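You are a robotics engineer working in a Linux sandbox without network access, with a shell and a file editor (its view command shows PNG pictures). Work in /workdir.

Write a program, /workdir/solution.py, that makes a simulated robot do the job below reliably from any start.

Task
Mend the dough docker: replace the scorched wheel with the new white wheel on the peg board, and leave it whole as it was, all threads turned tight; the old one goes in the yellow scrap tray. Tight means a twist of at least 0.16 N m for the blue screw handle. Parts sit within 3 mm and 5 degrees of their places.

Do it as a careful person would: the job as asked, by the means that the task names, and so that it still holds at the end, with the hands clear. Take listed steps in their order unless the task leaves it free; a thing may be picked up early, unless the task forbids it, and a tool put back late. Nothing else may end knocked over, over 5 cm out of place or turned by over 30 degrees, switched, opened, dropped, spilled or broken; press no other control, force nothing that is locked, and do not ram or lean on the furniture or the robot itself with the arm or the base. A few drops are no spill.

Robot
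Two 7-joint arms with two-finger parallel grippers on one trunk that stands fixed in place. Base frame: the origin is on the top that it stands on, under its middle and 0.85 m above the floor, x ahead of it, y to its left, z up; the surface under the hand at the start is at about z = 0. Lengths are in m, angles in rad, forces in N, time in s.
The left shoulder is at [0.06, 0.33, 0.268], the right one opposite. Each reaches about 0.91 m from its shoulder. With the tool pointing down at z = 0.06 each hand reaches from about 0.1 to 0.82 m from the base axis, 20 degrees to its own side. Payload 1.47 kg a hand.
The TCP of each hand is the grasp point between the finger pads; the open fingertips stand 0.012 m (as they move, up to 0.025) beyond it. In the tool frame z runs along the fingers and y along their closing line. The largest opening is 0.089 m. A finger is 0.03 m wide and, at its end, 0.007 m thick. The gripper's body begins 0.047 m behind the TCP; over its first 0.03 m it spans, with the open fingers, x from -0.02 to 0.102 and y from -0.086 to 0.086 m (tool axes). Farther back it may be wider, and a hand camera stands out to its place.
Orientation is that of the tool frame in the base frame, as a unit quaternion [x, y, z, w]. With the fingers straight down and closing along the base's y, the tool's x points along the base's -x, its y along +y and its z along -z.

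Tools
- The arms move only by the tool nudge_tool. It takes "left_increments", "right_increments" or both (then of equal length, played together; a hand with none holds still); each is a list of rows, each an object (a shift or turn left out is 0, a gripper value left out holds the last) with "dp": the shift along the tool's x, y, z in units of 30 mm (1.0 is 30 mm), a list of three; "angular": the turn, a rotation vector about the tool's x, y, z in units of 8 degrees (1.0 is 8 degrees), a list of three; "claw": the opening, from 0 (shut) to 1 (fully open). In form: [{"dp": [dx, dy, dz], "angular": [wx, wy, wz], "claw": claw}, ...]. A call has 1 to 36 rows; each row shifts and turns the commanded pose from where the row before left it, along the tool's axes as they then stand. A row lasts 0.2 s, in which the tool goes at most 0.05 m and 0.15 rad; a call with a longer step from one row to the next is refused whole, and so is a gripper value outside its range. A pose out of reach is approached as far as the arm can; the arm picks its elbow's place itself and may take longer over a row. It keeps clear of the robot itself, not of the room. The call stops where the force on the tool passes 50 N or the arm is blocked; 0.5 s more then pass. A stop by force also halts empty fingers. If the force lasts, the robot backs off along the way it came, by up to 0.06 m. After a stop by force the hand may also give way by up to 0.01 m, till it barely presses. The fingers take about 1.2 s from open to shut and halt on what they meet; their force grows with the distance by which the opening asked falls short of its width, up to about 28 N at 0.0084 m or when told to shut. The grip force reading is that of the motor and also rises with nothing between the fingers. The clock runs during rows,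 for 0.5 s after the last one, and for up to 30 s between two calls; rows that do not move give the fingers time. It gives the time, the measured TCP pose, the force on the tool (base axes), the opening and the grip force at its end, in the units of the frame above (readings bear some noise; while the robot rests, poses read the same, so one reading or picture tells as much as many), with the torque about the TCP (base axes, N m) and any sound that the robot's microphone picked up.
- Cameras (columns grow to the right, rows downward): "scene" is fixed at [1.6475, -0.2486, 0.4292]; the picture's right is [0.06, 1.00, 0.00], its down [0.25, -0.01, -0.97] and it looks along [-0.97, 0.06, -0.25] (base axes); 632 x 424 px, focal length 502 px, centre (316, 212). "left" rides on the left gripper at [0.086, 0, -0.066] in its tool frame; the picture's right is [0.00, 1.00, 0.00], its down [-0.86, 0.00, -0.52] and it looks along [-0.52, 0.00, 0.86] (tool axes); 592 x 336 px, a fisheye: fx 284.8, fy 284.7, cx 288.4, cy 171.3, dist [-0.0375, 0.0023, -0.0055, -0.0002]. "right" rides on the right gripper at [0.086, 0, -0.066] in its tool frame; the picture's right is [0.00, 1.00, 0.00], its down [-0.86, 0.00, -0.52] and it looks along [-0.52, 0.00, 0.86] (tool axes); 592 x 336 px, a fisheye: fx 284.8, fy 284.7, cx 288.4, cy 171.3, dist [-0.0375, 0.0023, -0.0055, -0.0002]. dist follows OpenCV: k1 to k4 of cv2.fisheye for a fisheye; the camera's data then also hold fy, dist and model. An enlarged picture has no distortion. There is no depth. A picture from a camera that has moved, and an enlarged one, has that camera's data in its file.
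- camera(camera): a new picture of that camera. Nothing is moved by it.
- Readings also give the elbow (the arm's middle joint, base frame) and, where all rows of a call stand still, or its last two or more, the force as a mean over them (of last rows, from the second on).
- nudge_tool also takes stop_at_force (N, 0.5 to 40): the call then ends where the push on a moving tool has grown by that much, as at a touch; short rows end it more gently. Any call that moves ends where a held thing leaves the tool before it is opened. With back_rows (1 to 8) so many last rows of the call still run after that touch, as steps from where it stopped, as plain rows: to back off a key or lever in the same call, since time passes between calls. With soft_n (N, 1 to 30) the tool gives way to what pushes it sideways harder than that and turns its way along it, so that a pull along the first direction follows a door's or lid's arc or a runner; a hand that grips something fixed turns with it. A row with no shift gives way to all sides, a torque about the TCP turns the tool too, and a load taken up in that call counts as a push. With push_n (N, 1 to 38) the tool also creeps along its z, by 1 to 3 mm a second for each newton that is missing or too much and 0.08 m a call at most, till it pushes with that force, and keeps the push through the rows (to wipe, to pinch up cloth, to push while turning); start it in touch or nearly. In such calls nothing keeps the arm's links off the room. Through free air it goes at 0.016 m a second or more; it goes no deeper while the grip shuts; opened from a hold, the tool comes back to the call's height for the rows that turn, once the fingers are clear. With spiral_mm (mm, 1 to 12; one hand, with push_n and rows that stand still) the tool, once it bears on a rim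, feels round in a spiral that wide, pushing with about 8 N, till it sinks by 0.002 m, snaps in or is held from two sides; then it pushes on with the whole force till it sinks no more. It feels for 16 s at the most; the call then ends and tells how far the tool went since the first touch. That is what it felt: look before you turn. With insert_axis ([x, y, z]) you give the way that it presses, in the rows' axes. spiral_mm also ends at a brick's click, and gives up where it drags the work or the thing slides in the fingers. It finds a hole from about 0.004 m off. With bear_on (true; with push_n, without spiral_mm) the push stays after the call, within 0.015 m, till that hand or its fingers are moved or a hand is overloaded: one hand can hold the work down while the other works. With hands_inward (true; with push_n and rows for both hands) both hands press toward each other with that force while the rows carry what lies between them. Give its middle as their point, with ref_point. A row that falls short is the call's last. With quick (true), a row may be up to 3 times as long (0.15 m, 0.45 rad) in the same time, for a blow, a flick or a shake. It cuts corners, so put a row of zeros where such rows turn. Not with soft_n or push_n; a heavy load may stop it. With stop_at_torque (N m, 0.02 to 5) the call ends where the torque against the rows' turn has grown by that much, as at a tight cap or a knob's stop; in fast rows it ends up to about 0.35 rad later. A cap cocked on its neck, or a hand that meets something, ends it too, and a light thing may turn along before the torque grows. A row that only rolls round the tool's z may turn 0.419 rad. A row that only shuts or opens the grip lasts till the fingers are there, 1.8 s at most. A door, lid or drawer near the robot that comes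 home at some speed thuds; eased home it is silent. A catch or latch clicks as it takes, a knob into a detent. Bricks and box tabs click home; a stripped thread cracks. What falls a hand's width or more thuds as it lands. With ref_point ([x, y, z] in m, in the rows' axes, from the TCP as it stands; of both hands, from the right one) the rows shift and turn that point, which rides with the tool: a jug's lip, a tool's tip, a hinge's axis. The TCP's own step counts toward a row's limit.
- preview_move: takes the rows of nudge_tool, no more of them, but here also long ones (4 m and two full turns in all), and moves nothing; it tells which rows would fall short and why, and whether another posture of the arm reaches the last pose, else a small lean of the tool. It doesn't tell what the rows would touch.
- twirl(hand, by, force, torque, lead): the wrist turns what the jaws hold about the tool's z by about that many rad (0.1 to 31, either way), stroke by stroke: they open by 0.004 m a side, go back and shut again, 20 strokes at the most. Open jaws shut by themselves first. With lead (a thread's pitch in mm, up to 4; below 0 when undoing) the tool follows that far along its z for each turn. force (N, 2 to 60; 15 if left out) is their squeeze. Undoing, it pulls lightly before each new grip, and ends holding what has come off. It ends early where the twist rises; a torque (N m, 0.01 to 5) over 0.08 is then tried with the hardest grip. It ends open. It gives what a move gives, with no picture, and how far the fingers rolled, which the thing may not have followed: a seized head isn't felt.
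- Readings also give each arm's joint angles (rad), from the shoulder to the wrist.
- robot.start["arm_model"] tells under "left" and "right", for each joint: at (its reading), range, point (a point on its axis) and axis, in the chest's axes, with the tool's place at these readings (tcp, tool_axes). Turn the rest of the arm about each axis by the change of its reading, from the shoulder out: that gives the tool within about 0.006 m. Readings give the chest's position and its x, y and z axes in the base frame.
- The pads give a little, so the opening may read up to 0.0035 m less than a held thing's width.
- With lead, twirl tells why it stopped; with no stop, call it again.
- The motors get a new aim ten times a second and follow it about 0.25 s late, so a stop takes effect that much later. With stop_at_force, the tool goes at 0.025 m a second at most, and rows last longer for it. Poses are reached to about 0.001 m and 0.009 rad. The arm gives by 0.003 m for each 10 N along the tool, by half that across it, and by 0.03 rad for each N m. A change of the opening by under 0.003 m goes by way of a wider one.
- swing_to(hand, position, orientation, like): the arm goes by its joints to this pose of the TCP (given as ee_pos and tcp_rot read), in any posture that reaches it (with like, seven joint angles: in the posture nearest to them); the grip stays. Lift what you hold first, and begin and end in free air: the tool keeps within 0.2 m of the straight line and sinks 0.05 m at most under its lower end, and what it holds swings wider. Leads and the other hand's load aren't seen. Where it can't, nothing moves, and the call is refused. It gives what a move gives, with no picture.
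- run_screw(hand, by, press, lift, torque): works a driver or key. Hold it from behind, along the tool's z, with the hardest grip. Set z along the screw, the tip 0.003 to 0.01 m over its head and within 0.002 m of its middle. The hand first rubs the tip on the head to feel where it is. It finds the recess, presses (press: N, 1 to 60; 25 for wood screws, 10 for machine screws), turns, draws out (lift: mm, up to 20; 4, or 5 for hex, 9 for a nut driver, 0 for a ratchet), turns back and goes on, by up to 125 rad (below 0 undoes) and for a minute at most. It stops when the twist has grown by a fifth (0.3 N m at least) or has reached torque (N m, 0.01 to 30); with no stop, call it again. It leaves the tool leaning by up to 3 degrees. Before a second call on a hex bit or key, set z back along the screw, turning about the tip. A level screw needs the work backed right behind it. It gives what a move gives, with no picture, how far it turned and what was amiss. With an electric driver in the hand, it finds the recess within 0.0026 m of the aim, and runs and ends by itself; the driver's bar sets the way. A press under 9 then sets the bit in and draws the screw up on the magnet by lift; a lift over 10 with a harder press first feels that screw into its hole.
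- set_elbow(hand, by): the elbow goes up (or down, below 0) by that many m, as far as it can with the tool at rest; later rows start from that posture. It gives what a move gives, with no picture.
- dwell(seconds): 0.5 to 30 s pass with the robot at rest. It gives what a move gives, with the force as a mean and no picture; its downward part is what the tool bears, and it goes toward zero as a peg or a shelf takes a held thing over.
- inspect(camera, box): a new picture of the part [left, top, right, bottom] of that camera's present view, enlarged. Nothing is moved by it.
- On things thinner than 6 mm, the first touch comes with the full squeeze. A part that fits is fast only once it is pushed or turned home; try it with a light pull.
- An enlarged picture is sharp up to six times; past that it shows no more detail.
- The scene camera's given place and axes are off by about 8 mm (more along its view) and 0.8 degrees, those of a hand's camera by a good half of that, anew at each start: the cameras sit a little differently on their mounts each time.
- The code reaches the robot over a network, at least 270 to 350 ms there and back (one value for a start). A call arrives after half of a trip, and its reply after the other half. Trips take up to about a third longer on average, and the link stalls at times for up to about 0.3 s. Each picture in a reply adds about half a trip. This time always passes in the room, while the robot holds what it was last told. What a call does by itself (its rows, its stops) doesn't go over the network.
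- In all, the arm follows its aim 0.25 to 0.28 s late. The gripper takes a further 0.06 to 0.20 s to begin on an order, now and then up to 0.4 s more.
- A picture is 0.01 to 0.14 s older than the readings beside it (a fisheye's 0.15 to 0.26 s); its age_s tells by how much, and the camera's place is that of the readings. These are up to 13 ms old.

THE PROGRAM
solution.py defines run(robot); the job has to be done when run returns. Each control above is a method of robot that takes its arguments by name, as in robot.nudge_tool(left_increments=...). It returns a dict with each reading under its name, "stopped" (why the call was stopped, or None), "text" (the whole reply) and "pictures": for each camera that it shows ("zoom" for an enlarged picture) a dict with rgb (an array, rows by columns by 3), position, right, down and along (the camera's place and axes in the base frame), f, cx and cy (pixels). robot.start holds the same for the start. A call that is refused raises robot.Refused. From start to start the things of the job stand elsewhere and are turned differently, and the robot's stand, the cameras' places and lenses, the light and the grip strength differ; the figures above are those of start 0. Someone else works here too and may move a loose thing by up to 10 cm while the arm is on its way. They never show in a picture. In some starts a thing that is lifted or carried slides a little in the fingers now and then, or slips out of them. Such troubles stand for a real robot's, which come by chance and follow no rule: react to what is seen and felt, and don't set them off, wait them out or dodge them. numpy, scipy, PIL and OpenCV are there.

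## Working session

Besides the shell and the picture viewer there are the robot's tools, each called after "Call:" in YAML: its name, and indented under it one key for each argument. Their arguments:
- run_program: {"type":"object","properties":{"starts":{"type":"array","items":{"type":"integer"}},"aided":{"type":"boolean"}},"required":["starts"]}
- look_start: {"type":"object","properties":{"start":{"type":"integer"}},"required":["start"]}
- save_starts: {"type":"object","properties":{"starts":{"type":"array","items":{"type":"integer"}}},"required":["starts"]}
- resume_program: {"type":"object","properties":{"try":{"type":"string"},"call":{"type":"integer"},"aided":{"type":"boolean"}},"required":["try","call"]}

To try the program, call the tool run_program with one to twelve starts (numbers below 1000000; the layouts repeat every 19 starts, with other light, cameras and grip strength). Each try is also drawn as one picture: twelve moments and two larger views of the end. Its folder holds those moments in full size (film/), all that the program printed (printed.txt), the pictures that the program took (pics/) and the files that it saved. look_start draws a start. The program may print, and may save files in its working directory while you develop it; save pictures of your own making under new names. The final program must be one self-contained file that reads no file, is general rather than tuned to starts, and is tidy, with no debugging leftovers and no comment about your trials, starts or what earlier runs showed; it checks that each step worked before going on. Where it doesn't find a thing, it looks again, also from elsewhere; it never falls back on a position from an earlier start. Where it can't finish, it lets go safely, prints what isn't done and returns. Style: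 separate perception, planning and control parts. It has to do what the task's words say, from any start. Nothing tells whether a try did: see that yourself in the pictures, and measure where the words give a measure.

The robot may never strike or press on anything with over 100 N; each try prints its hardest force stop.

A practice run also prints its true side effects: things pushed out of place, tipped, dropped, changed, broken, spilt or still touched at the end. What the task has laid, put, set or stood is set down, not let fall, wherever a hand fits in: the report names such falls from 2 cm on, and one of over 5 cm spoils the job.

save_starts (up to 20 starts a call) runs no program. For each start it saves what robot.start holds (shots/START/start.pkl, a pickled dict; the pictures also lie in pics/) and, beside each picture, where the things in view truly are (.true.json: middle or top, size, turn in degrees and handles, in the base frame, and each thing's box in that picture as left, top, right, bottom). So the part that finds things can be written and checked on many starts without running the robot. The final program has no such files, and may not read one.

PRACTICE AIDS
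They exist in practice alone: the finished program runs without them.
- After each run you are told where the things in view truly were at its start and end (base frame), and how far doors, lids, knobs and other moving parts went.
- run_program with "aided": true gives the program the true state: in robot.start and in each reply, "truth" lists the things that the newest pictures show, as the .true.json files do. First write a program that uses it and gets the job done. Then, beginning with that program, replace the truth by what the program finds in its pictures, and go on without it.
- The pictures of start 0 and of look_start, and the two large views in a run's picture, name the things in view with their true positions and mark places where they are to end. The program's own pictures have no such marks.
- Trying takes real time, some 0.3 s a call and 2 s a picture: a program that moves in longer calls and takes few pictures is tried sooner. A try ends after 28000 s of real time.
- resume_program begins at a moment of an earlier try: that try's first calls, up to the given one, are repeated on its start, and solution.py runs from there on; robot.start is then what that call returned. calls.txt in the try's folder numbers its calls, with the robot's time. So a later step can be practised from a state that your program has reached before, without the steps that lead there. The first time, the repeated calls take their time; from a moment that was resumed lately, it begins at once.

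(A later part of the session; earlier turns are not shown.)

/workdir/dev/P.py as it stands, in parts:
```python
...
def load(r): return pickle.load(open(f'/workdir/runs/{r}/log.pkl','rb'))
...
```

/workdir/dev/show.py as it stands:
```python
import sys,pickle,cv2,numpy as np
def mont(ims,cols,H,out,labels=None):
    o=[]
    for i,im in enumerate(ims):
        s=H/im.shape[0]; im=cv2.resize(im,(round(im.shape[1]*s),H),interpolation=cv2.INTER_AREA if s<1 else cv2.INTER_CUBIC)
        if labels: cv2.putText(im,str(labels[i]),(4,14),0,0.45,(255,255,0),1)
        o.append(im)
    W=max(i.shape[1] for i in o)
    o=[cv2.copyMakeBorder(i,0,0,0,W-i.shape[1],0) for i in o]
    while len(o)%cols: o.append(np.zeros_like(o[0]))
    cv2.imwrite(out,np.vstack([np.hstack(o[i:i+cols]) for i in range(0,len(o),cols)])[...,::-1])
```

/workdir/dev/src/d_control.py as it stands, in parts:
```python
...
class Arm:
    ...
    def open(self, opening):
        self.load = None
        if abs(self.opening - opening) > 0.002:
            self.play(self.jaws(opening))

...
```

```bash
cd /workdir; cat dev/src/d_control.py; cat dev/P.py
```

```text
# ======================================================================================================================
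# Control: one arm, its jaws and its camera
# ======================================================================================================================

SHIFT_UNIT, TURN_UNIT, MOST_ROWS = 0.03, 8 * DEG, 36
STILL = [{}, {}]


class Arm:
    """Every move starts from the measured pose, so a call that ends early leaves no error behind."""

    def __init__(self, robot, name):
        self.robot, self.name = robot, name
        self.load = None
        self.read(robot.start)
        self.lens = robot.start['pictures'][name]
        self.camera_error = np.zeros(6)
        self.mount = self.pose.inverse() @ Camera(self.lens, self.camera_error).given

    def read(self, reply):
        def reading(key):
            return np.array(reply[f'{self.name}_{key}'])

        self.pose = Pose(reading('ee_pos'), Rotation.from_quat(reading('tcp_rot')).as_matrix())
        self.stance = Stance.of(self.pose)
        self.joints, self.opening = reading('joint angles'), float(reading('gripper_width'))
        self.force = reading('mean force' if f'{self.name}_mean force' in reply else 'contact_force')
        self.torque = reading('torque')
        if self.load and (self.opening < 0.55 * self.load.part.shape.width or 'left the tool' in str(reply['stopped'])):
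            part, self.load = self.load.part, None
            part.pose = Pose.upright(at_height(self.pose.p, part.shape.height / 2))
            raise Lost(f'the {part.name} slipped out of the {self.name} hand')

    @property
    def twist(self):
        return self.joints[6]

    def play(self, rows, **stops):
        """Runs the rows; tells whether one of the stops that were asked for ended them."""
        for first in range(0, len(rows), MOST_ROWS):
            reply = self.robot.nudge_tool(**{f'{self.name}_increments': rows[first:first + MOST_ROWS]}, **stops)
            self.read(reply)
            if reply['stopped'] and (not stops or 'passed its limit' in reply['stopped']):
                raise Trouble(f'the {self.name} hand was stopped')
            if reply['stopped'] or any('out of reach' in key for key in reply):
                return bool(reply['stopped'])
        return False

    def rows(self, poses):
        """The rows that take the tool from where it is through the poses."""
        steps = [a.inverse() @ b for a, b in zip([self.pose] + poses, poses)]
        return [{'dp': (step.p / SHIFT_UNIT).tolist(),
                 'angular': (Rotation.from_matrix(step.R).as_rotvec() / TURN_UNIT).tolist()} for step in steps]

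    def glide(self, stances, step):
        """Rows along straight legs through the stances, with a pause at each corner."""
        poses = []
        for a, b in zip([self.stance] + stances, stances):
            count = math.ceil(max(np.linalg.norm(b.p - a.p) / step, turn_between(a, b) / 0.13))
            poses += [a.toward(b, (k + 1) / count).pose for k in range(count)] + [b.pose] * (b is not stances[-1])
        return self.rows(poses or [stances[-1].pose])

    def nearest(self, stance):
        return Stance(stance.p, self.stance.yaw + wrap(stance.yaw - self.stance.yaw), stance.pitch)

    def is_at(self, stance, tolerance):
        return (np.linalg.norm(stance.p - self.pose.p) < tolerance
                and turn_between(self.stance, self.nearest(stance)) < 0.006 + 4 * tolerance)

    def follow(self, stances, step=0.035):
        self.play(self.glide(stances, step) + STILL)

    def settle(self, stance, tolerance=0.0006):
        """Goes straight to a stance close by and takes out what the arm's give leaves of the way."""
        for attempt in range(4):
            if self.is_at(stance, tolerance):
                return
            self.follow([self.stance.toward(self.nearest(stance), 0.8 if attempt else 1.0)], 0.02)
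        if not self.is_at(stance, 0.003):
            raise Trouble(f'the {self.name} hand does not come to its place')

    def feel(self, stance, force, step):
        """Goes straight to a stance, step by step; tells whether a touch stopped the hand."""
        return self.play(self.glide([self.nearest(stance)], step), stop_at_force=force)

    def rise(self, by, step=0.025):
        self.follow([self.stance.raised(by)], step)

    def pull(self):
        """The mean downward force on the resting tool."""
        self.play(STILL * 2)
        return -self.force[2]

    @staticmethod
    def jaws(opening):
        return [{'claw': float(np.clip(opening / WIDEST, 0, 1))}]

    @staticmethod
    def roll(turn, rise=0.0, step=0.4):
        """Rows that turn the upright tool anticlockwise, as seen from above, while it rises."""
        count = max(1, math.ceil(abs(turn) / step))
        return [{'dp': [0, 0, -rise / count / SHIFT_UNIT], 'angular': [0, 0, -turn / count / TURN_UNIT]}] * count

    def open(self, opening):
        self.load = None
        if abs(self.opening - opening) > 0.002:
            self.play(self.jaws(opening))

    def grip(self, part):
        """Shuts the jaws on the part, where it was seen."""
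        self.play(self.jaws(0))
        narrowest = 2 * part.shape.radius if part.shape is SCORCHED else part.shape.width
        if not narrowest - 0.004 < self.opening < 2 * part.shape.reach + 0.002:
            raise Trouble(f'the jaws did not shut on the {part.name}')
        self.hold(part)

    def hold(self, part):
        held = self.pose.inverse() @ part.pose
        self.load = Load(part, Pose(held.p * [1, 0, 1], held.R))

    def swing(self, stance, joints):
        self.read(self.robot.swing_to(hand=self.name, position=stance.p.tolist(), like=joints.tolist(),
                                      orientation=Rotation.from_matrix(stance.pose.R).as_quat().tolist()))

    def view(self):
        return View(self.robot.camera(camera=self.name)['pictures'][self.name], self.camera_error)

    def close_view(self, shape, pose, margin=0.008):
        box = Camera(self.lens, self.camera_error, self.pose @ self.mount).box_round(shape, pose, margin)
        return View(self.robot.inspect(camera=self.name, box=box)['pictures']['zoom'], self.camera_error)

    def tool_in(self, view):
        """The tool's pose at the moment of a picture."""
        return view.given @ self.mount.inverse()
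import glob,pickle,sys,time
sys.path.insert(0,'/workdir/dev')
from show import mont
for f in sorted(glob.glob('/workdir/dev/src/[a-e]_*.py')): exec(compile(open(f).read(),f,'exec'))
def draw(view,shape,pose,gain=1.5,col=(0,255,0),im=None,up=1):
    if im is None:
        im=np.clip(view.rgb*gain,0,255).astype(np.uint8)
        if up>1: im=cv2.resize(im,None,fx=up,fy=up,interpolation=cv2.INTER_CUBIC)
    pts,_=outline(shape,pose.local(view.camera.p),view.density(pose.p)>4000)
    for u,v in view.pixels(pose.apply(pts)): cv2.circle(im,(int(round(((u+.5)*up-.5)*8)),int(round(((v+.5)*up-.5)*8))),10,col,-1,cv2.LINE_AA,3)
    return im
def load(r): return pickle.load(open(f'/workdir/runs/{r}/log.pkl','rb'))
def true_docker(s):
    import json
    t=json.load(open(glob.glob(f'/workdir/shots/{s%19}/pics/*scene.true.json')[0])); t=t if isinstance(t,list) else t['things']
    for f in glob.glob(f'/workdir/shots/{s%19}/pics/*.true.json'):
        t=json.load(open(f)); t=t if isinstance(t,list) else t['things']
        for x in t:
            if x['name']=='blue screw handle':
                h=np.array(x['centre']); h[:2]=np.round(h[:2]/0.00707107)*0.00707107; return h
```

```bash
cd /workdir; cat dev/ctl0.py; cat dev/e5.py; cat dev/lg.sh; cat dev/show.py; ls runs
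```

```text
import math, time, json, pickle
import numpy as np, cv2
from scipy.spatial.transform import Rotation as Rot
D = math.radians
def tool_axes(yaw, pitch=0.0):
    return (Rot.from_euler('z', yaw) * Rot.from_euler('y', math.pi - pitch)).as_matrix()
def project(pic, P):
    d = np.atleast_2d(P) - pic['position']
    x, y, z = d @ pic['right'], d @ pic['down'], d @ pic['along']
    if pic.get('model') == 'fisheye':
        r = np.hypot(x, y) + 1e-12; th = np.arctan2(r, z); k = pic['dist']
        td = th*(1+k[0]*th**2+k[1]*th**4+k[2]*th**6+k[3]*th**8)
        return np.stack([pic['cx']+pic['f']*td*x/r, pic['cy']+pic['fy']*td*y/r], -1)
    return np.stack([pic['cx']+pic['f']*x/z, pic['cy']+pic['f']*y/z], -1)
LOG = []
class Timed:
    def __init__(s, robot):
        s._r = robot; s.start = robot.start; s.Refused = robot.Refused; s.t0 = time.time(); s.clock = robot.start.get('clock', 0); s.n = 0
        s.last = robot.start
    def __getattr__(s, name):
        def call(**k):
            t = time.time(); r = getattr(s._r, name)(**k); s.n += 1
            c = r.get('clock', s.clock)
            s.info = f'[{s.n} {name} real {time.time()-t:.1f} sim {c-s.clock:.1f} tot {time.time()-s.t0:.0f}]'; s.clock = c
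            if 'clock' in r: s.last = r
            return r
        return call
class Arm:
    def __init__(s, robot, name, yaw=0.0, pitch=0.0):
        s.robot, s.name = robot, name
        s.take(robot.start); s.cp = s.p.copy(); s.yaw = yaw; s.pitch = pitch
    def take(s, r):
        s.r = r
        s.p = np.array(r[s.name+'_ee_pos']); s.R = Rot.from_quat(r[s.name+'_tcp_rot']).as_matrix()
        s.w = r[s.name+'_gripper_width']; s.f = np.array(r[s.name+'_contact_force']); s.q = r[s.name+'_joint angles']
        return r
    def rows(s, p, yaw=None, pitch=None, step=0.045, claw=None):
        yaw = s.yaw if yaw is None else yaw; pitch = s.pitch if pitch is None else pitch
        p = np.array(p, float); dist = np.linalg.norm(p-s.cp)
        only_roll = abs(pitch) < 1e-6 and abs(s.pitch) < 1e-6 and dist < 0.004
        n = max(1, math.ceil(dist/step), math.ceil(math.hypot(yaw-s.yaw, pitch-s.pitch)/(0.41 if only_roll else 0.145)))
        Rs = [tool_axes(s.yaw+(yaw-s.yaw)*i/n, s.pitch+(pitch-s.pitch)*i/n) for i in range(n+1)]
        out = []
        for a, b in zip(Rs, Rs[1:]):
            row = dict(dp=np.round(a.T @ (p-s.cp)/n/0.03, 7).tolist(), angular=np.round(Rot.from_matrix(a.T@b).as_rotvec()/D(8), 7).tolist())
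            if claw is not None: row['claw'] = float(np.clip(claw/0.089, 0, 1))
            out.append(row)
        s.cp, s.yaw, s.pitch = p, yaw, pitch
        return out
    def claw(s, w):
        return [dict(claw=float(np.clip(w/0.089, 0, 1)))]
    def run(s, rows, tag='', **k):
        for i in range(0, len(rows), 36):
            r = s.take(s.robot.nudge_tool(**{s.name+'_increments': rows[i:i+36]}, **k))
            if r['stopped']: break
        rv = Rot.from_matrix(s.R @ tool_axes(s.yaw, s.pitch).T).as_rotvec()
        print(s.robot.info, tag, s.name, s.p, 'err', np.round((s.p-s.cp)*1e3,1), np.round(np.degrees(rv),1), 'f', s.f, 'tq', r[s.name+'_torque'], 'w', s.w, r[s.name+'_finger_force'], 'q', s.q[3], s.q[6], r['stopped'] or '', [l for l in r['text'].split('\n') if not l.startswith(('left','right','chest','clock','stopped'))] or '')
        return r
    def move(s, p, yaw=None, pitch=None, step=0.045, claw=None, tag='', **k):
        return s.run(s.rows(p, yaw, pitch, step, claw), tag, **k)
    def snap(s, tag, pts=None, full=None):
        if pts is None:
            r = s.robot.camera(camera=s.name); pic = r['pictures'][s.name]; s.full = pic
        else:
            uv = project(s.full, pts); lo, hi = uv.min(0), uv.max(0); c = (lo+hi)/2; h = max(28, (hi-lo).max()/2+12)
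            box = [max(0,c[0]-h), max(0,c[1]-h), min(592,c[0]+h), min(336,c[1]+h)]
            r = s.robot.inspect(camera=s.name, box=[int(b) for b in box]); pic = r['pictures']['zoom']
        LOG.append(dict(tag=tag, arm=s.name, pic=pic, p=s.p.copy(), R=s.R.copy(), yaw=s.yaw, pitch=s.pitch, w=s.w, truth=r.get('truth')))
        return r
def cyl(c, r, z0, z1):
    a = np.linspace(0, 2*np.pi, 12, endpoint=False)
    return np.array([[c[0]+r*math.cos(t), c[1]+r*math.sin(t), z] for t in a for z in (z0, z1)])
def save():
    pickle.dump(LOG, open('log.pkl','wb'))
def run(robot):
    robot = Timed(robot)
    L = Arm(robot,'left', D(60))
    L.cp = np.array([0.4318,0.0219,0.2864])
    print(L.q)
    cp=L.cp.copy()
    rows = L.rows([0.38,-0.12,L.cp[2]],step=0.035)+L.rows([0.38,-0.12,0.0344],step=0.035)+[{}]
    r = robot.preview_move(left_increments=rows); print({k:v for k,v in r.items() if k not in('pictures','truth')})
    r = L.run(rows,'carry')
    print({k:v for k,v in r.items() if k not in('pictures','truth','text')}); print([l for l in r['text'].split('\n') if not l.startswith(('left_','right_'))])
    L.cp = L.p.copy()
    rows = L.rows([0.38,-0.12,L.cp[2]],step=0.035)+L.rows([0.38,-0.12,0.1],step=0.035)+[{}]
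    r = L.run(rows,'carry')
    print([l for l in r['text'].split('\n') if not l.startswith(('left_','right_'))], L.q)
sed -e 's/nudge_tool real [0-9.]* sim [0-9.]* tot [0-9]*//; s/ q [-0-9. ]*/ /; s/the force on the tool changed.*//; s/  */ /g; s/\] \[[-0-9. ]*\] f/] f/; s/ tq \[[^]]*, / tq /; s/ (left hand)//; s/ left / /' $1 | grep -v -E '^(left|right_|chest|clock)' | grep -v ' fix ' | cut -c1-260
import sys,pickle,cv2,numpy as np
def mont(ims,cols,H,out,labels=None):
    o=[]
    for i,im in enumerate(ims):
        s=H/im.shape[0]; im=cv2.resize(im,(round(im.shape[1]*s),H),interpolation=cv2.INTER_AREA if s<1 else cv2.INTER_CUBIC)
        if labels: cv2.putText(im,str(labels[i]),(4,14),0,0.45,(255,255,0),1)
        o.append(im)
    W=max(i.shape[1] for i in o)
    o=[cv2.copyMakeBorder(i,0,0,0,W-i.shape[1],0) for i in o]
    while len(o)%cols: o.append(np.zeros_like(o[0]))
    cv2.imwrite(out,np.vstack([np.hstack(o[i:i+cols]) for i in range(0,len(o),cols)])[...,::-1])
002_start0
003_start13
004_start13
005_start13
006_start10
006_start15
006_start16
006_start2
006_start6
006_start7
007_start10
007_start13
007_start15
007_start16
007_start6
007_start7
008_start0
008_start1
008_start11
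008_start3
008_start4
008_start5
008_start8
008_start9
009_start3
```

```bash
cd /workdir; cat dev/t8.py; cat dev/t9.py; cat dev/t10.py; head -c 2500 shots/0/pics/000_left.true.json; ls shots/0 shots/0/pics
```

```text
from P import *
ims=[];lab=[]
for r,sh,name in (('008_start0',SPACER,'red spacer'),('008_start9',COLLAR,'steel collar')):
    n=0
    for e in load(r):
        T=[t for t in e['truth'] if t['name']==name and t['tilt']>60]
        if not T: continue
        t=T[0]; v=View(e['pic']); c=np.array(t['centre'])
        if not v.shows(c,20): continue
        f=sightings(v,sh,fallen_guesses(sh,c),0.06,[.004,.004,.001,0,0,.1],count=2); u=sightings(v,sh,upright_guesses(sh,at_height(c,.006)),0.06,[.004,.004,.001,0,0,.1],count=2)
        print(r,e['tag'],t['centre'],t['yaw'],round(np.linalg.norm(v.camera.p-c),2),[(round(x.quality,2),round(np.linalg.norm(x.pose.p-c)*1e3),round(heading(x.pose.R[:,2])/DEG)) for x in f[:4]],[(round(x.quality,2),round(np.linalg.norm(x.pose.p-c)*1e3)) for x in u[:2]])
        if f and n<3:
            n+=1; uv=v.pixels(c)*3; im=draw(v,sh,f[0].pose,up=3); x,y=np.clip(uv.astype(int),150,[im.shape[1]-150,im.shape[0]-150]); ims.append(im[y-150:y+150,x-150:x+150]); lab.append(e['tag'])
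err=pickle.load(open('/workdir/tmp/err.pkl','rb'))
for s in (6,7,10,15,16):
  for r,tag in (('006','tray_full'),('006','tray_near'),('007','tray_full')):
    e=[e for e in load(f'{r}_start{s}') if e['tag']==tag][0]; v=View(e['pic'],err[s,'right']); c=at_height([t for t in e['truth'] if t['name']=='docker scrap'][0]['top'],0.0125)
    t=time.time(); f=sightings(v,TRAY,upright_guesses(TRAY,c+[.03,.02,0]),0.1,[.004,.004,0,0,0,.1],count=1)
    print(s,r,tag,[(round(x.quality,2),np.round((x.pose.p-c)*1e3,1),round(x.pose.yaw/DEG)) for x in f[:2]],round(time.time()-t,1))
    if s==7: im=draw(v,TRAY,f[0].pose,up=2); uv=v.pixels(c)*2; x,y=np.clip(uv.astype(int),220,[im.shape[1]-220,im.shape[0]-220]); ims.append(im[y-220:y+220,x-220:x+220]); lab.append(tag)
mont(ims,4,400,'/workdir/tmp/m.png',lab)
import P
from P import *
err=pickle.load(open('/workdir/tmp/err.pkl','rb')); D=[]
for s in (6,7,10,15,16):
  for r,tag in (('006','tray_full'),('006','tray_near'),('007','tray_full')):
    e=[e for e in load(f'{r}_start{s}') if e['tag']==tag][0]; v=View(e['pic'],err[s,'right']); c=at_height([t for t in e['truth'] if t['name']=='docker scrap'][0]['top'],0.0125); D.append((v,c))
for bend in (0.010,0.012,0.015):
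  for slope in (0.003,0.005,0.007,0.009):
   for shrink in (0,0.001):
    P.TRAY_BEND,P.TRAY_SLOPE=bend,slope; sh=Shape(radius=0.05-shrink, length=0.12-2*shrink, height=0.025, colour=YELLOW)
    A=[align([v],sh,Pose.upright(c,135*DEG),[.004,.004,0,0,0,.1]) for v,c in D]
    print(bend,slope,shrink,np.round(np.mean([a.quality for a in A]),3),np.round(np.mean([a.pose.p-c for a,(v,c) in zip(A,D)],0)*1e3,1))
from P import *
ims=[]
for s in (2,6,7,10,15,16):
    L=load(f'006_start{s}'); v=View([e for e in L if e['tag']=='overview'][0]['pic']); m=TableMap(); m.add(v)
    im=sample(v.rgb,v.pixels(m.points))*1.3; im[~v.shows(m.points)]=0; im[m.bare]=im[m.bare]*[0.7,1.1,0.7]
    ims.append(np.clip(im,0,255).astype(np.uint8)[::-1,::-1].copy())
mont(ims,3,450,'/workdir/tmp/m.png')
for s in range(19):
    import json
    P=set()
    for f in glob.glob(f'/workdir/shots/{s}/pics/*.true.json'):
        for x in json.load(open(f))['things']:
            if x['name']=='white wheel' and x['centre'][2]<0.05: P.add(tuple(x['centre'][:2]))
    print(s,np.round(true_docker(s)[:2],3),P,end=' | ')
{"time_s": 0.0, "things": [{"name": "white wheel", "centre": [0.537, -0.014, 0.105], "size": [0.056, 0.056, 0.014], "yaw": 135.0, "tilt": 0, "foot_top_z": [0.098, 0.112], "box": [183, 150, 208, 174]}, {"name": "red spacer", "centre": [0.537, -0.014, 0.118], "size": [0.026, 0.026, 0.012], "yaw": 135.0, "tilt": 0, "foot_top_z": [0.112, 0.124]}, {"name": "white wheel", "centre": [0.537, -0.014, 0.131], "size": [0.056, 0.056, 0.014], "yaw": 135.0, "tilt": 0, "foot_top_z": [0.124, 0.138], "box": [178, 157, 205, 178]}, {"name": "red spacer", "centre": [0.537, -0.014, 0.144], "size": [0.026, 0.026, 0.012], "yaw": 135.0, "tilt": 0, "foot_top_z": [0.138, 0.15]}, {"name": "white wheel", "centre": [0.537, -0.014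, 0.157], "size": [0.056, 0.056, 0.014], "yaw": 135.0, "tilt": 0, "foot_top_z": [0.15, 0.164], "box": [175, 163, 202, 185]}, {"name": "red spacer", "centre": [0.537, -0.014, 0.169], "size": [0.026, 0.026, 0.012], "yaw": 135.0, "tilt": 0, "foot_top_z": [0.163, 0.175]}, {"name": "white wheel", "centre": [0.403, 0.084, 0.027], "size": [0.056, 0.056, 0.014], "yaw": 137.0, "tilt": 0, "foot_top_z": [0.02, 0.034], "box": [229, 73, 257, 99]}, {"name": "red spacer", "centre": [0.537, -0.014, 0.195], "size": [0.026, 0.026, 0.012], "yaw": 135.0, "tilt": 0, "foot_top_z": [0.189, 0.201]}, {"name": "white wheel", "centre": [0.537, -0.014, 0.208], "size": [0.056, 0.056, 0.014], "yaw": 135.0, "tilt": 0, "foot_top_z": [0.201, 0.215], "box": [165, 178, 194, 204]}, {"name": "steel collar", "centre": [0.537, -0.014, 0.221], "size": [0.034, 0.034, 0.012], "yaw": 135.0, "tilt": 0, "foot_top_z": [0.215, 0.227], "box": [167, 185, 187, 204]}, {"name": "blue screw handle", "centre": [0.537, -0.014, 0.267], "size": [0.03, 0.026, 0.074], "yaw": 135.0, "tilt": 0, "foot_top_z": [0.23, 0.304], "box": [152, 191, 184, 227]}, {"name": "scorched wheel", "centre": [0.537, -0.014, 0.182], "size": [0.056, 0.056, 0.014], "yaw": 135.0, "tilt": 0, "foot_top_z": [0.175, 0.189], "box": [169, 173, 197, 192]}, {"name": "docker scrap", "top": [0.672, -0.163, 0.004], "size": [0.114, 0.094], "yaw": 135.0}]}shots/0:
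pics
start.pkl

shots/0/pics:
000_left.json
000_left.png
000_left.true.json
000_right.json
000_right.png
000_right.true.json
000_scene.json
000_scene.png
000_scene.true.json
```

View /workdir/start0/pics/000_scene.png

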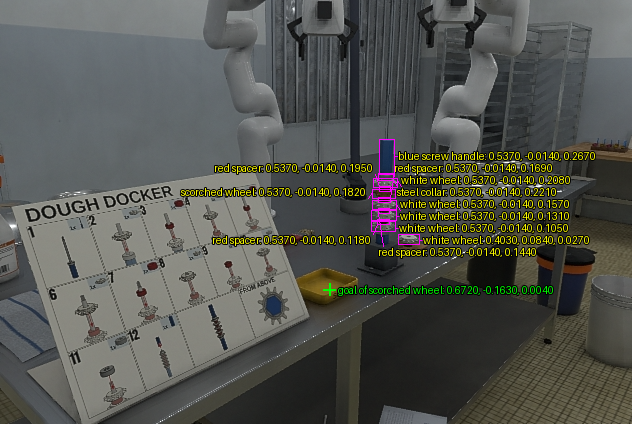

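View /workdir/start0/pics/000_left.png

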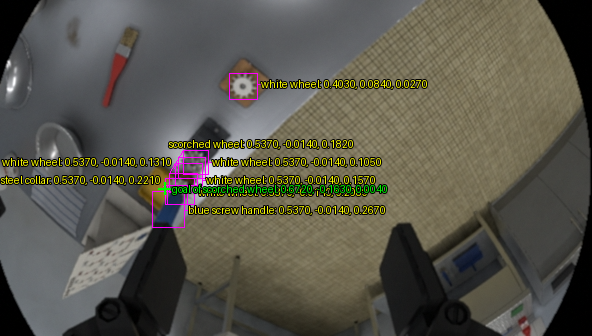

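```bash
cd /workdir; cat dev/e4.py; python3 - <<'E'
import pickle
s=pickle.load(open('shots/0/start.pkl','rb'))
print([k for k in s]); print(s['arm_model']['left']); print(s['arm_model']['right']['point'], s['arm_model']['right']['axis'])
for i in range(19):
    s=pickle.load(open(f'shots/{i}/start.pkl','rb'))
    print(i,s['left_ee_pos'],s['left_tcp_rot'],s['right_ee_pos'],s['left_joint angles'][6],s['right_joint angles'][6], s['chest position'])
E
```

```text
import sys
def tipz(w):
    return 0.012 + math.sqrt(0.055**2-(0.035465-(0.089-w)/2)**2)-0.04204
def run(robot):
    out = sys.stdout; sys.stdout = open('log.txt','w',buffering=1)
    robot = Timed(robot)
    tr = robot.start['truth']
    h = np.array([t for t in tr if t['name']=='blue screw handle'][0]['centre']); h[:2] = np.round(h[:2]/0.00707107)*0.00707107
    nw = np.array([t for t in tr if t['name']=='white wheel' and t['centre'][2]<0.05][0]['centre'])
    tray = np.array([t for t in tr if t['name']=='docker scrap'][0]['top'])
    L, Rr = Arm(robot,'left'), Arm(robot,'right')
    mount = {}
    for a in (L,Rr):
        p = robot.start['pictures'][a.name]; mount[a.name] = (a.R.T@(p['position']-a.p), [a.R.T@p[k] for k in ('right','down','along')], p)
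    def zoom(a, tag, pts):
        t,ax,p = mount[a.name]
        a.full = dict(p, position=a.p+a.R@t, right=a.R@ax[0], down=a.R@ax[1], along=a.R@ax[2])
        return a.snap(tag, pts)
    def near(r, name, p):
        c = [t for t in r['truth'] if t['name']==name and 'centre' in t]
        c = [t for t in c if (t['centre'][2]<0.06)==(p[2]<0.06)] or c
        if not c: print('  truth lacks', name); return dict(centre=list(p),yaw=0,foot_top_z=[p[2]-0.037,0])
        t = min(c, key=lambda t: np.linalg.norm(np.array(t['centre'])-p)); print('  truth', name, t['centre'], t['yaw'], t['tilt']); return t
    def settle(a, p, yaw=None, pitch=None, claw=None, tag='settle', step=0.045):
        p = np.array(p)
        a.run(a.rows(p, yaw, pitch, claw=claw, step=step)+[{}]*2, tag)
        for i in range(2):
            if np.linalg.norm(a.p-p) < 0.0006: break
            a.run(a.rows(a.cp+0.8*(p-a.p))+[{}]*2, ' fix')
    def guard(a, dz, f=3, step=0.0012, tag='guard'):
        off = a.cp-a.p
        r = a.move(a.cp+[0,0,dz], step=step, stop_at_force=f, tag=tag)
        if r['stopped']: a.cp[2] = a.p[2]
        return bool(r['stopped'])
    # parking
    g = np.array([[x,y] for x in np.arange(0.16,0.55,0.01) for y in np.arange(-0.2,0.3,0.01)])
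    br = h[:2]+[-0.198,-0.212]; u = np.array([math.cos(D(147)),math.sin(D(147))])
    dbr = np.linalg.norm(g-br-np.clip((g-br)@u,-.105,.105)[:,None]*u,axis=1)
    dist = lambda p: np.linalg.norm(g-np.array(p)[:2],axis=1)
    ok = (dbr>0.06)&(dist(h)>0.15)&(dist(nw)>0.11)&((g-h[:2])@[.707,.707]<0.03)&(dist([0,0])>0.19)&(dist([.06,.33])>0.24)&(dist([.06,.33])<0.62)&(dist([.06,-.33])>0.22)&(dist(tray)>0.15)
    spots = {}
    for n in ('collar','wheel','spacer','handle'):
        o = ok.copy()
        for s in spots.values(): o &= dist(s) > (0.12 if n=='handle' else 0.085)
        spots[n] = g[o][np.argmin(dist(h)[o])]
    print(spots)
    parts = dict(collar=('steel collar',0.034,0.215,0.012), wheel=('white wheel',0.054,0.2012,0.0138), spacer=('red spacer',0.026,0.1892,0.012), new=('white wheel',0.054,0.1754,0.0138))
    Y = D(60)
    try:
        Rr.move([0.22,-0.36,0.42], D(-30))
        settle(L,[h[0],h[1],0.345], D(15), claw=0.044)
        print(L.r['text'])
        y0 = min((D(135+60*k) for k in range(-5,5)), key=lambda y: abs(y-(L.yaw-L.q[6]-D(150))))
        print('y0', math.degrees(y0))
        L.move(L.cp, y0)
        settle(L,[h[0],h[1],0.292], step=0.03)
        for i in range(12):
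            L.run(L.claw(0 if i==0 else 0.021),'close') if i==0 else None
            L.run((L.claw(0.021) if i else [])+L.rows(L.cp+[0,0,0.00104], y0+D(300)),'stroke')
            if i>=6:
                z = L.cp[2]
                if not guard(L,0.004,3,0.001,'pull'): break
                L.cp[2]=z
            L.run(L.claw(0.042)+L.rows(L.cp,y0),'back')
        L.run(L.claw(0)+L.rows(L.cp+[0,0,0.02],step=0.01),'lift')
        r = zoom(L,'hand_handle',cyl(h,0.017,0.25,0.33)); t = near(r,'blue screw handle',h); hb = L.p[2]-t['foot_top_z'][0]
        s = spots['handle']
        L.run(L.rows([s[0],s[1],L.cp[2]],step=0.035)+L.rows(L.cp,Y)+L.rows([s[0],s[1],hb+0.008],step=0.035)+[{}],'carry')
        guard(L,-0.014); L.run(L.claw(0.045)+L.rows([s[0],s[1],0.15],step=0.03),'leave')
        L.run([{}]*2); L.snap('table_handle_full'); zoom(L,'table_handle',cyl(s,0.02,0,0.075))
        for n in ('collar','wheel','spacer'):
            name,w,z0,H = parts[n]; tz = tipz(w)+0.002
            L.run(L.rows([L.cp[0],L.cp[1],0.29],Y,claw=w+0.018))
            settle(L,[h[0],h[1],0.29]); zoom(L,'stack_'+n,cyl(h,0.03,z0,0.245))
            settle(L,[h[0],h[1],z0+tz],step=0.02)
            L.run(L.claw(0),'close'); r=zoom(L,'gripped_'+n,cyl(h,0.03,z0,z0+H)); near(r,name,np.array([h[0],h[1],z0+H/2]))
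            L.run(L.rows([L.cp[0],L.cp[1],0.26+tz],step=0.012)+[{}],'lift'); r=zoom(L,'hand_'+n,cyl(h,0.03,0.26,0.26+H)); near(r,name,np.array([h[0],h[1],0.26+H/2]))
            s = spots[n]
            L.run(L.rows([s[0],s[1],L.cp[2]],step=0.035)+L.rows([s[0],s[1],tz+0.008],step=0.035)+[{}],'carry')
            guard(L,-0.014); L.run(L.claw(w+0.018)+L.rows([s[0],s[1],0.10],step=0.03)+[{}]*2,'leave')
            L.snap('table_'+n+'_full'); near(zoom(L,'table_'+n,cyl(s,0.035,0,H)),name,np.array([s[0],s[1],0.007]))
        L.run(L.rows([L.cp[0],L.cp[1],0.33],claw=0.089)+L.rows([0.33,0.06,0.43], D(20), D(-22))+[{}]*2); L.snap('overview')
        L.move([0.22,0.36,0.42], D(40), 0)
        P = D(15); zc = 0.1823; ax = tool_axes(0,P)[:,2]; off = -ax*0.0165
        settle(Rr,np.array([h[0],h[1],0.275])+off, 0, P, claw=0.074); zoom(Rr,'stack_scorched',cyl(h,0.03,0.175,0.245))
        settle(Rr,np.array([h[0],h[1],zc+0.008])+off,step=0.02); guard(Rr,-0.008)
        Rr.run(Rr.claw(0),'close'); near(zoom(Rr,'gripped_scorched',cyl(h,0.03,0.175,0.19)),'scorched wheel',h)
        Rr.run(Rr.rows(Rr.cp+[0,0,0.088],step=0.012)+[{}],'lift'); near(zoom(Rr,'hand_scorched',cyl(h,0.03,0.263,0.277)),'scorched wheel',h)
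        off = -tool_axes(D(-45),P)[:,2]*0.0165
        Rr.run(Rr.rows(np.array([tray[0],tray[1],0.27])+off,D(-45),step=0.035)+Rr.rows(np.array([tray[0],tray[1],0.11])+off,step=0.035)+[{}]*2,'carry'); r=Rr.snap('tray_full')
        tray = np.array([t for t in r['truth'] if t['name']=='docker scrap'][0]['top']); print(tray)
        settle(Rr,np.array([tray[0],tray[1],0.045])+off,step=0.03); Rr.move(Rr.cp+[0,0,-0.023],step=0.012); guard(Rr,-0.016)
        Rr.run(Rr.claw(0.061)+Rr.rows(Rr.cp+[0,0,0.024],step=0.012)+Rr.rows(Rr.cp+[0,0,0.08],step=0.03)+[{}]*2,'leave'); near(Rr.snap('tray_done'),'scorched wheel',tray)
        Rr.run(Rr.rows(Rr.cp+[0,0,0.2])+Rr.rows([0.22,-0.36,0.42],D(-30),0))
        spots['new'] = nw[:2]
        for n in ('new','spacer','wheel','collar'):
            name,w,z0,H = parts[n]; tz = tipz(w)+0.002; s = spots[n]; zb = 0.02 if n=='new' else 0.0
            L.run(L.rows([L.cp[0],L.cp[1],max(L.cp[2],0.29)],claw=w+0.018)+L.rows([s[0],s[1],0.29],Y)+L.rows([s[0],s[1],0.10+zb])+[{}]*2)
            for k in range(3):
                t = near(L.snap('again_'+n+'_full'),name,np.array([s[0],s[1],zb+H/2])); s = np.array(t['centre'][:2])
                yaw = Y + D((t['yaw']+15-60+15)%30-15) if 'wheel' in name else Y
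                settle(L,[s[0],s[1],zb+tz],yaw,step=0.03)
                t = near(zoom(L,'between_'+n,cyl(s,0.03,zb,zb+H)),name,np.array([s[0],s[1],zb+H/2]))
                if np.linalg.norm(t['centre'][:2]-s)<0.002: break
                s = np.array(t['centre'][:2]); L.move(L.cp+[0,0,0.08]); L.run(L.rows([s[0],s[1],0.10+zb])+[{}]*2)
            L.run(L.claw(0),'close')
            L.run(L.rows(L.cp+[0,0,0.02],step=0.01)+L.rows([s[0],s[1],0.26+tz],step=0.035),'lift')
            settle(L,[h[0],h[1],0.253+tz],Y,step=0.035)
            t = near(zoom(L,'over_'+n,cyl(h,0.03,0.24,0.253+H)),name,np.array([h[0],h[1],0.253+H/2]))
            d = h[:2]-t['centre'][:2]
            if np.linalg.norm(d)>0.001: L.move(L.cp+[d[0],d[1],0])
            if not guard(L,z0+tz+0.006-L.cp[2],6,0.004,'thread'): guard(L,-0.010)
            L.run(L.claw(w+0.018)+L.rows([L.cp[0],L.cp[1],0.29],step=0.025)+[{}]*2,'leave')
            near(zoom(L,'done_'+n,cyl(h,0.03,z0,0.245)),name,np.array([h[0],h[1],z0+H/2]))
        s = spots['handle']
        L.run(L.rows([s[0],s[1],0.29],Y,claw=0.044)+L.rows([s[0],s[1],0.15])+[{}]*2)
        t = near(L.snap('again_handle_full'),'blue screw handle',np.array([s[0],s[1],0.037])); s = t['centre']
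        yaw = Y + D((t['yaw']-60+30)%60-30)
        settle(L,[s[0],s[1],0.15],yaw); settle(L,[s[0],s[1],0.062],step=0.03); zoom(L,'between_handle',cyl(s,0.017,0,0.074))
        L.run(L.claw(0),'close')
        L.run(L.rows([s[0],s[1],0.325],step=0.035)+L.rows([h[0],h[1],0.325],step=0.035),'carry')
        L.move(L.cp,y0+D(300)); settle(L,[h[0],h[1],0.312])
        t = near(zoom(L,'over_handle',cyl(h,0.017,0.24,0.32)),'blue screw handle',h)
        d = h[:2]-t['centre'][:2]
        if np.linalg.norm(d)>0.001: L.move(L.cp+[d[0],d[1],0])
        guard(L,-0.018,3,0.001,'seat')
        L.run(L.rows(L.cp+[0,0,-0.001])+[{}]*2,'press')
        for i in range(12):
            ya = L.yaw
            r = L.run(L.rows(L.cp+[0,0,-0.00104], y0) if i<7 else sum((L.rows(L.cp+[0,0,-0.00104/30], ya-D(10)*(k+1)) for k in range(30)),[]),'stroke',stop_at_torque=0.12)
            if r['stopped']:
                y = math.atan2(-L.R[1,0],-L.R[0,0]); y += round((y0+D(150)-y)/(2*math.pi))*2*math.pi; L.yaw = y; L.cp[2] = L.p[2]; print('yaw', math.degrees(y))
                L.run([{}]*3,'hold')
                for k in range(14):
                    r = L.run(L.rows(L.cp,L.yaw-D(3))+[{}]*2,'tighten')
                    if abs(r['left_torque'][2])>0.27: break
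                break
            if i<2:
                z = L.cp[2]; e = guard(L,0.004,3,0.001,'pull'); print('engaged', e)
                if not e:
                    guard(L,-0.008,3,0.001,'seat'); L.run(L.rows(L.cp,y0+D(300))); L.run(L.rows(L.cp+[0,0,-0.002])+[{}]*2,'press'); continue
            L.run(L.claw(0.042)+L.rows(L.cp,y0+D(300))+L.claw(0),'back')
        L.run(L.claw(0.05)+L.rows([L.cp[0],L.cp[1],0.345],step=0.02)+[{}]*2,'leave')
        near(zoom(L,'done_handle',cyl(h,0.03,0.2,0.304)),'blue screw handle',h)
    finally:
        save(); sys.stdout = out; print(robot.info)
['stopped', 'text', 'clock', 'left_ee_pos', 'left_tcp_rot', 'left_contact_force', 'left_torque', 'left_gripper_width', 'left_finger_force', 'left_joint angles', 'left_elbow', 'right_ee_pos', 'right_tcp_rot', 'right_contact_force', 'right_torque', 'right_gripper_width', 'right_finger_force', 'right_joint angles', 'right_elbow', 'chest position', 'chest axes', 'pictures', 'arm_model']
{'at': [1.22627, -0.33074, -0.49707, 1.43449, -0.17087, 1.99491, -2.46022], 'range': [[-3.05433, 3.05433], [-2.02458, 2.05949], [-3.05433, 3.05433], [-0.05236, 3.15905], [-3.05433, 3.05433], [-1.65806, 3.10669], [-3.05433, 3.05433]], 'point': [[0.06, 0.33, 0.0], [0.06, 0.33, 0.0], [0.0279, 0.4196, 0.2771], [0.0662, 0.3869, 0.2921], [0.2925, 0.2203, 0.5027], [0.2925, 0.2203, 0.5027], [0.3515, 0.1725, 0.4057]], 'axis': [[0.0, 0.0, -1.0], [0.9412, 0.3377, 0.0], [0.1097, -0.3057, -0.9458], [0.6751, 0.7213, -0.1549], [-0.7079, 0.5741, -0.4115], [0.6299, 0.7767, 0.0001], [0.0, -0.0001, 1.0]], 'slides': [False, False, False, False, False, False, False], 'tcp': [0.3515, 0.1725, 0.2559], 'tool_axes': [[-1.0, 0.0, 0.0], [0.0, 1.0, 0.0001], [0.0, 0.0001, -1.0]]}
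[[0.06, -0.33, 0.0], [0.06, -0.33, 0.0], [0.0156, -0.4054, 0.2797], [0.0555, -0.3745, 0.2943], [0.3026, -0.1941, 0.4667], [0.3026, -0.1941, 0.4667], [0.3627, -0.1476, 0.3697]] [[0.0, 0.0, 1.0], [-0.8618, 0.5072, 0.0], [-0.1514, -0.2573, 0.9544], [-0.6334, 0.7665, 0.1061], [0.7574, 0.586, 0.288], [-0.612, 0.7909, 0.0001], [-0.0001, 0.0, -1.0]]
0 [0.3517, 0.1725, 0.5236] [0.0, 1.0, 0.0, 0.0] [0.3626, -0.1474, 0.4881] -2.461 -2.484 [-0.0, -0.0001, 0.268]
1 [0.3776, 0.1037, 0.4732] [0.0, 1.0, 0.0, 0.0] [0.3543, -0.1671, 0.4898] -2.513 -2.428 [-0.0001, -0.0001, 0.2681]
2 [0.4196, 0.1953, 0.4734] [0.0, 1.0, 0.0, 0.0] [0.3652, -0.1414, 0.4837] -2.382 -2.478 [0.0, 0.0001, 0.2681]
3 [0.3427, 0.1897, 0.491] [0.0, 1.0, 0.0, 0.0] [0.3566, -0.1617, 0.5269] -2.539 -2.489 [-0.0, 0.0, 0.268]
4 [0.3386, 0.1958, 0.5165] [0.0, 1.0, 0.0, 0.001] [0.3085, -0.0855, 0.5034] -2.37 -2.391 [0.0001, -0.0001, 0.268]
5 [0.368, 0.1342, 0.4308] [0.0, 1.0, 0.0, 0.0] [0.3753, -0.1121, 0.4874] -2.505 -2.517 [0.0001, -0.0001, 0.268]
6 [0.3803, 0.0931, 0.4468] [0.0, 1.0, 0.0, 0.0] [0.3364, -0.2005, 0.4727] -2.506 -2.403 [-0.0001, 0.0, 0.268]
7 [0.3548, 0.1656, 0.4379] [0.0, 1.0, 0.0, 0.0] [0.3731, -0.1189, 0.4509] -2.419 -2.477 [-0.0, -0.0, 0.2681]
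8 [0.3328, 0.2065, 0.4795] [0.0, 1.0, 0.0, 0.0] [0.3602, -0.1535, 0.5083] -2.36 -2.466 [-0.0002, 0.0001, 0.2682]
9 [0.3615, 0.1499, 0.4569] [0.0, 1.0, 0.0, 0.0] [0.3601, -0.1539, 0.4422] -2.456 -2.423 [-0.0001, -0.0002, 0.268]
10 [0.3608, 0.1527, 0.4878] [0.0, 1.0, 0.0, 0.0] [0.3079, -0.0879, 0.5065] -2.59 -2.388 [-0.0001, 0.0, 0.268]
11 [0.3675, 0.1353, 0.4448] [0.0, 1.0, 0.0, 0.0] [0.3499, -0.1759, 0.4496] -2.499 -2.419 [0.0002, 0.0, 0.2678]
12 [0.3437, 0.1876, 0.4505] [0.0, 1.0, 0.0, 0.0] [0.3757, -0.1099, 0.4325] -2.58 -2.477 [-0.0, 0.0001, 0.2679]
13 [0.3712, 0.1243, 0.4878] [0.0, 1.0, 0.0, 0.0] [0.368, -0.134, 0.4906] -2.494 -2.475 [-0.0, 0.0001, 0.2681]
14 [0.3339, 0.2045, 0.4898] [0.0, 1.0, 0.0, 0.0] [0.3639, -0.145, 0.4437] -2.564 -2.449 [-0.0001, -0.0, 0.268]
15 [0.36, 0.154, 0.4435] [0.0, 1.0, 0.0, 0.0] [0.3448, -0.1854, 0.4296] -2.313 -2.391 [-0.0, 0.0001, 0.2681]
16 [0.3676, 0.1351, 0.4447] [0.0, 1.0, 0.0, 0.0] [0.3488, -0.1785, 0.505] -2.424 -2.443 [-0.0, -0.0, 0.268]
17 [0.3648, 0.1418, 0.4488] [0.0, 1.0, 0.001, 0.0] [0.376, -0.1093, 0.4933] -2.567 -2.519 [0.0001, -0.0001, 0.2681]
18 [0.3525, 0.1707, 0.5001] [0.0, 1.0, 0.0, 0.0] [0.3586, -0.1571, 0.4352] -2.384 -2.417 [0.0001, -0.0, 0.268]
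```

```bash
cd /workdir; bash dev/lg.sh runs/008_start1/printed.txt | head -150 | cut -c1-200
```

```text
[219 inspect real 1.8 sim 0.0 tot 1739]
```

```bash
cd /workdir; ls runs/008_start1; bash dev/lg.sh runs/008_start1/log.txt | cut -c1-170 | awk 'NR<=45 || NR>=175'; cat runs/009_start3/printed.txt | cut -c1-900
```

```text
calls.txt
film
film.png
log.pkl
log.txt
pics
printed.txt
solution.py
{'collar': array([ 0.43, -0.12]), 'wheel': array([ 0.38, -0.01]), 'spacer': array([0.36, 0.08]), 'handle': array([ 0.31, -0.11])}
[1 ] right [ 0.2212 -0.3619 0.421 ] err [ 1.2 -1.9 1. ] f [ 0.8 -0.1 0.4] tq -0.02] w 0.0887 0.0 
[2 ] settle [ 0.5381 -0.0177 0.346 ] err [ 0.7 -3.6 1. ] f [ 0. -0.1 -0.4] tq 0.01] w 0.0444 0.1 
y0 14.999999999999998
[5 ] [ 0.5376 -0.0126 0.3455] err [ 0.4 -1.1 0.7] f [ 0.7 -0.7 -0.4] tq 0.02] w 0.0444 0.1 
[6 ] settle [ 0.538 -0.0136 0.2899] err [ 0.6 0.5 -2.1] f [0. 0.5 0.6] tq 0.02] w 0.0444 0.0 
[9 ] close [ 0.5374 -0.0148 0.2921] err [ 0.5 -0.8 -1.6] f [-0.4 -0.4 0.1] tq 0.01] w 0.0262 27.8 
[10 ] stroke [ 0.5368 -0.014 0.2937] err [-0.1 -0. -1. ] f [ 0.2 -0.1 -2.3] tq -0.05] w 0.0262 28.3 
[11 ] back [ 0.5373 -0.0129 0.2949] err [0.4 1.1 0.2] f [-0.2 0.1 -0.1] tq 0.02] w 0.0416 0.2 
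[12 ] stroke [ 0.5369 -0.0142 0.2954] err [-0. -0.2 -0.4] f [1. 0.6 0.1] tq -0.01] w 0.0261 12.4 
[13 ] back [ 0.5373 -0.0146 0.2954] err [ 0.4 -0.6 -0.4] f [ 0. -0.4 -0.6] tq 0.02] w 0.0416 0.0 
[14 ] stroke [ 0.5368 -0.0136 0.2971] err [-0.1 0.4 0.3] f [ 0.3 -0.1 -1.4] tq 0.02] w 0.0259 14.7 
[15 ] back [ 0.5364 -0.0141 0.2975] err [-0.5 -0.1 0.7] f [-0.4 0.3 0.8] tq -0.01] w 0.0416 0.1 
[16 ] stroke [ 0.5367 -0.0148 0.2986] err [-0.2 -0.8 0.8] f [-0.3 0.8 0.2] tq -0.04] w 0.0261 13.4 
[17 ] back [ 0.537 -0.0142 0.2977] err [ 0.1 -0.2 -0.1] f [-0.3 0.2 1.1] tq 0.01] w 0.0423 0.1 
[18 ] stroke [ 0.537 -0.0145 0.2991] err [ 0.1 -0.5 0.2] f [ 0.8 0. -0.1] tq 0.02] w 0.0259 13.3 
[19 ] back [ 0.5371 -0.0136 0.3 ] err [0.2 0.4 1.1] f [-1. -0.1 0.7] tq -0.01] w 0.0422 0.1 
[20 ] stroke [ 0.5369 -0.0141 0.3012] err [-0. -0.1 1.3] f [0.6 0.2 2.1] tq -0.04] w 0.026 13.5 
[21 ] back [ 0.5376 -0.0147 0.3014] err [ 0.7 -0.7 1.5] f [0.1 0.2 0.3] tq -0.01] w 0.0415 0.0 
[22 ] stroke [ 0.5368 -0.014 0.3026] err [-0.1 -0. 1.6] f [ 0.1 -0.5 -0.1] tq 0.03] w 0.0263 12.8 
[23 ] pull [ 0.5368 -0.0139 0.3026] err [-0.1 0.1 -2.4] f [0.3 0.9 0.8] tq 0.01] w 0.0263 12.9 stopped in row 4: 
[24 ] back [ 0.5373 -0.0138 0.3021] err [0.4 0.2 1.1] f [ 0.5 -1. -0.7] tq -0.02] w 0.0423 0.2 
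[25 ] stroke [ 0.5373 -0.0137 0.3034] err [0.4 0.3 1.4] f [-0.7 -0.2 0.4] tq 0.0] w 0.0259 13.5 
[26 ] pull [ 0.5374 -0.0136 0.3074] err [0.5 0.4 1.4] f [-0.2 0.8 -1. ] tq 0.0] w 0.0259 14.0 
[27 ] lift [ 0.5368 -0.0138 0.328 ] err [-0.1 0.2 2. ] f [ 1.1 -0.4 -0.8] tq -0.02] w 0.0259 27.3 
 truth blue screw handle [0.537, -0.014, 0.3] 15.0 0
[29 ] carry [ 0.3083 -0.1075 0.0744] err [-1.7 2.5 1.4] f [-0.1 -0.2 -1.4] tq 0.04] w 0.0259 27.2 
[30 ] guard [ 0.3103 -0.1096 0.0651] err [0.3 0.4 6.1] f [-0.1 -0.6 -0.2] tq -0.02] w 0.0259 27.0 stopped in row 11: 
[31 ] leave [ 0.3099 -0.1074 0.1515] err [-0.1 2.6 1.5] f [ 0. 0.9 -0.5] tq 0.01] w 0.045 0.0 
[32 ] [ 0.3103 -0.1075 0.1514] err [0.3 2.5 1.4] f [ 0.2 -0.8 -0.3] tq 0.0] w 0.045 0.0 
[35 ] [ 0.3115 -0.1114 0.2924] err [ 1.5 -1.4 2.4] f [-0.2 -0.2 -1.2] tq -0.01] w 0.052 0.1 
[36 ] settle [ 0.5371 -0.0131 0.2928] err [-0.3 1. 2.8] f [-0.2 0. 0.7] tq -0.02] w 0.052 0.1 
[40 ] settle [ 0.5374 -0.0116 0.2417] err [-0. 2.5 0.3] f [0.1 0.4 0.1] tq 0.0] w 0.052 0.1 
[43 ] close [ 0.5373 -0.0151 0.2411] err [ 0.4 1.7 -0.5] f [0.1 0.5 0. ] tq 0.01] w 0.0331 28.1 
 truth steel collar [0.537, -0.015, 0.221] 137.0 0
[45 ] lift [ 0.5382 -0.016 0.2863] err [ 1.3 0.8 -0.1] f [-0.7 -0.5 -0.5] tq -0.01] w 0.0331 27.9 
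 truth steel collar [0.539, -0.016, 0.267] 137.0 0
[47 ] carry [ 0.4296 -0.1181 0.0342] err [-0.4 1.9 -0.2] f [ 0.3 -0.1 -0.7] tq 0.03] w 0.0331 28.3 
[48 ] guard [ 0.4309 -0.1192 0.0257] err [0.9 0.8 5.3] f [-0.8 0. -0.1] tq 0.02] w 0.0331 28.2 stopped in row 10: 
[49 ] leave [ 0.4308 -0.1186 0.0987] err [ 0.8 1.4 -1.3] f [ 0.1 -0.4 0.4] tq -0.01] w 0.0526 0.1 
 truth steel collar [0.43, -0.119, 0.006] 137.0 0
[52 ] [ 0.4296 -0.1222 0.2917] err [-0.4 -2.2 1.7] f [-0.7 0.7 0.3] tq 0.02] w 0.0726 0.0 
[53 ] settle [ 0.5378 -0.0149 0.2891] err [ 0.4 -0.8 -0.9] f [-0.3 -0.3 0.6] tq -0.02] w 0.0726 0.0 
[57 ] settle [ 0.5356 -0.0122 0.226 ] err [-1.8 1.9 0.9] f [ 0.2 0.4 -1. ] tq 0.0] w 0.0726 0.0 
[60 ] close [ 0.5384 -0.0144 0.2254] err [-0.5 0.8 0.9] f [-1. 0.2 2.6] tq 0.04] w 0.0547 27.3 
[2.379, -0.272, -1.543, 1.85, -0.284, 1.307, -1.183]
{'stopped': None, 'text': 'left hand would fall short: row 5 (row 5: joint 1 at its end (1 is at the shoulder); short by 0.011 m and 0.0 rad; another posture of the arm reaches the last pose)', 'left hand would fall short': 'row 5 (row 5: joint 1 at its end (1 is at the shoulder); short by 0.011 m and 0.0 rad; another posture of the arm reaches the last pose)'}
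[2 nudge_tool real 7.3 sim 2.8 tot 9] carry left [ 0.384  -0.1118  0.2879] err [  4.    8.2 253.5] [-0.   0.   0.1] f [-0.2  0.3  0.1] tq [0.0, 0.0, -0.01] w 0.0328 27.7 q 1.517 -0.661  
{'stopped': None, 'clock': 113.9, 'left_ee_pos': [0.384, -0.1118, 0.2879], 'left_tcp_rot': [-0.501, 0.866, 0.0, 0.0], 'left_contact_force': [-0.2, 0.3, 0.1], 'left_torque': [0.0, 0.0, -0.01], 'left_gripper_width': 0.0328, 'left_finger_force': 27.7, 'left_joint angles': [3.063, -0.784, -1.602, 1.517, -0.785, 1.588, -0.661], 'left_elbow': [0.2699, 0.2943, 0.4723], 'left hand out of reach, approached as far as the arm can': 'row 5 (row 5: joint 1 at its end (1 is at the shoulder); short by 0.011 m and 0.0 rad)', 'right_ee_pos': [0.2199, -0.3598, 0.4202], 'right_tcp_rot': [0.259, 0.966, 0.0, 0.0], 'right_contact_force': [0.3, 0.6, -0.2], 'right_torque': [-0.01, 0.03, 0.02], 'right_gripper_width': 0.0888, 'right_finger_force': 0.1, 'right_joint angles': [0.808, -1.098, -0.307, 2.159, -0.305, 2.042, -2.096], 'right_elbow': [-0.0932, -0.5143, 0.4438], "left joints allow a turn about the tool's 
['clock: 113.9', 'left hand out of reach, approached as far as the arm can: row 5 (row 5: joint 1 at its end (1 is at the shoulder); short by 0.011 m and 0.0 rad)', "left joints allow a turn about the tool's z of: [2.443, -3.665]", 'chest position: [-0.0, 0.0, 0.268]', 'chest axes: [[1.0, 0.0, 0.0], [0.0, 1.0, 0.0], [0.0, 0.0, 1.0]]']
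[3 nudge_tool real 3.4 sim 1.1 tot 13] carry left [ 0.3849 -0.1119  0.2889] err [  4.9   8.1 188.9] [-0.   0.   0.1] f [ 0.4  0.5 -0.9] tq [-0.01, 0.03, -0.01] w 0.0328 28.2 q 1.515 -0.677  
['clock: 115.0', 'left hand out of reach, approached as far as the arm can: row 1 (row 1: joint 1 at its end (1 is at the shoulder); short by 0.009 m and 0.0 rad)', "left joints allow a turn about the tool's z of: [2.443, -3.665]", 'chest position: [-0.0, 0.0, 0.268]', 'chest axes: [[1.0, 0.0, 0.0], [0.0, 1.0, 0.0], [0.0, 0.0, 1.0]]'] [3.065, -0.761, -1.625, 1.515, -0.761, 1.574, -0.677]
```

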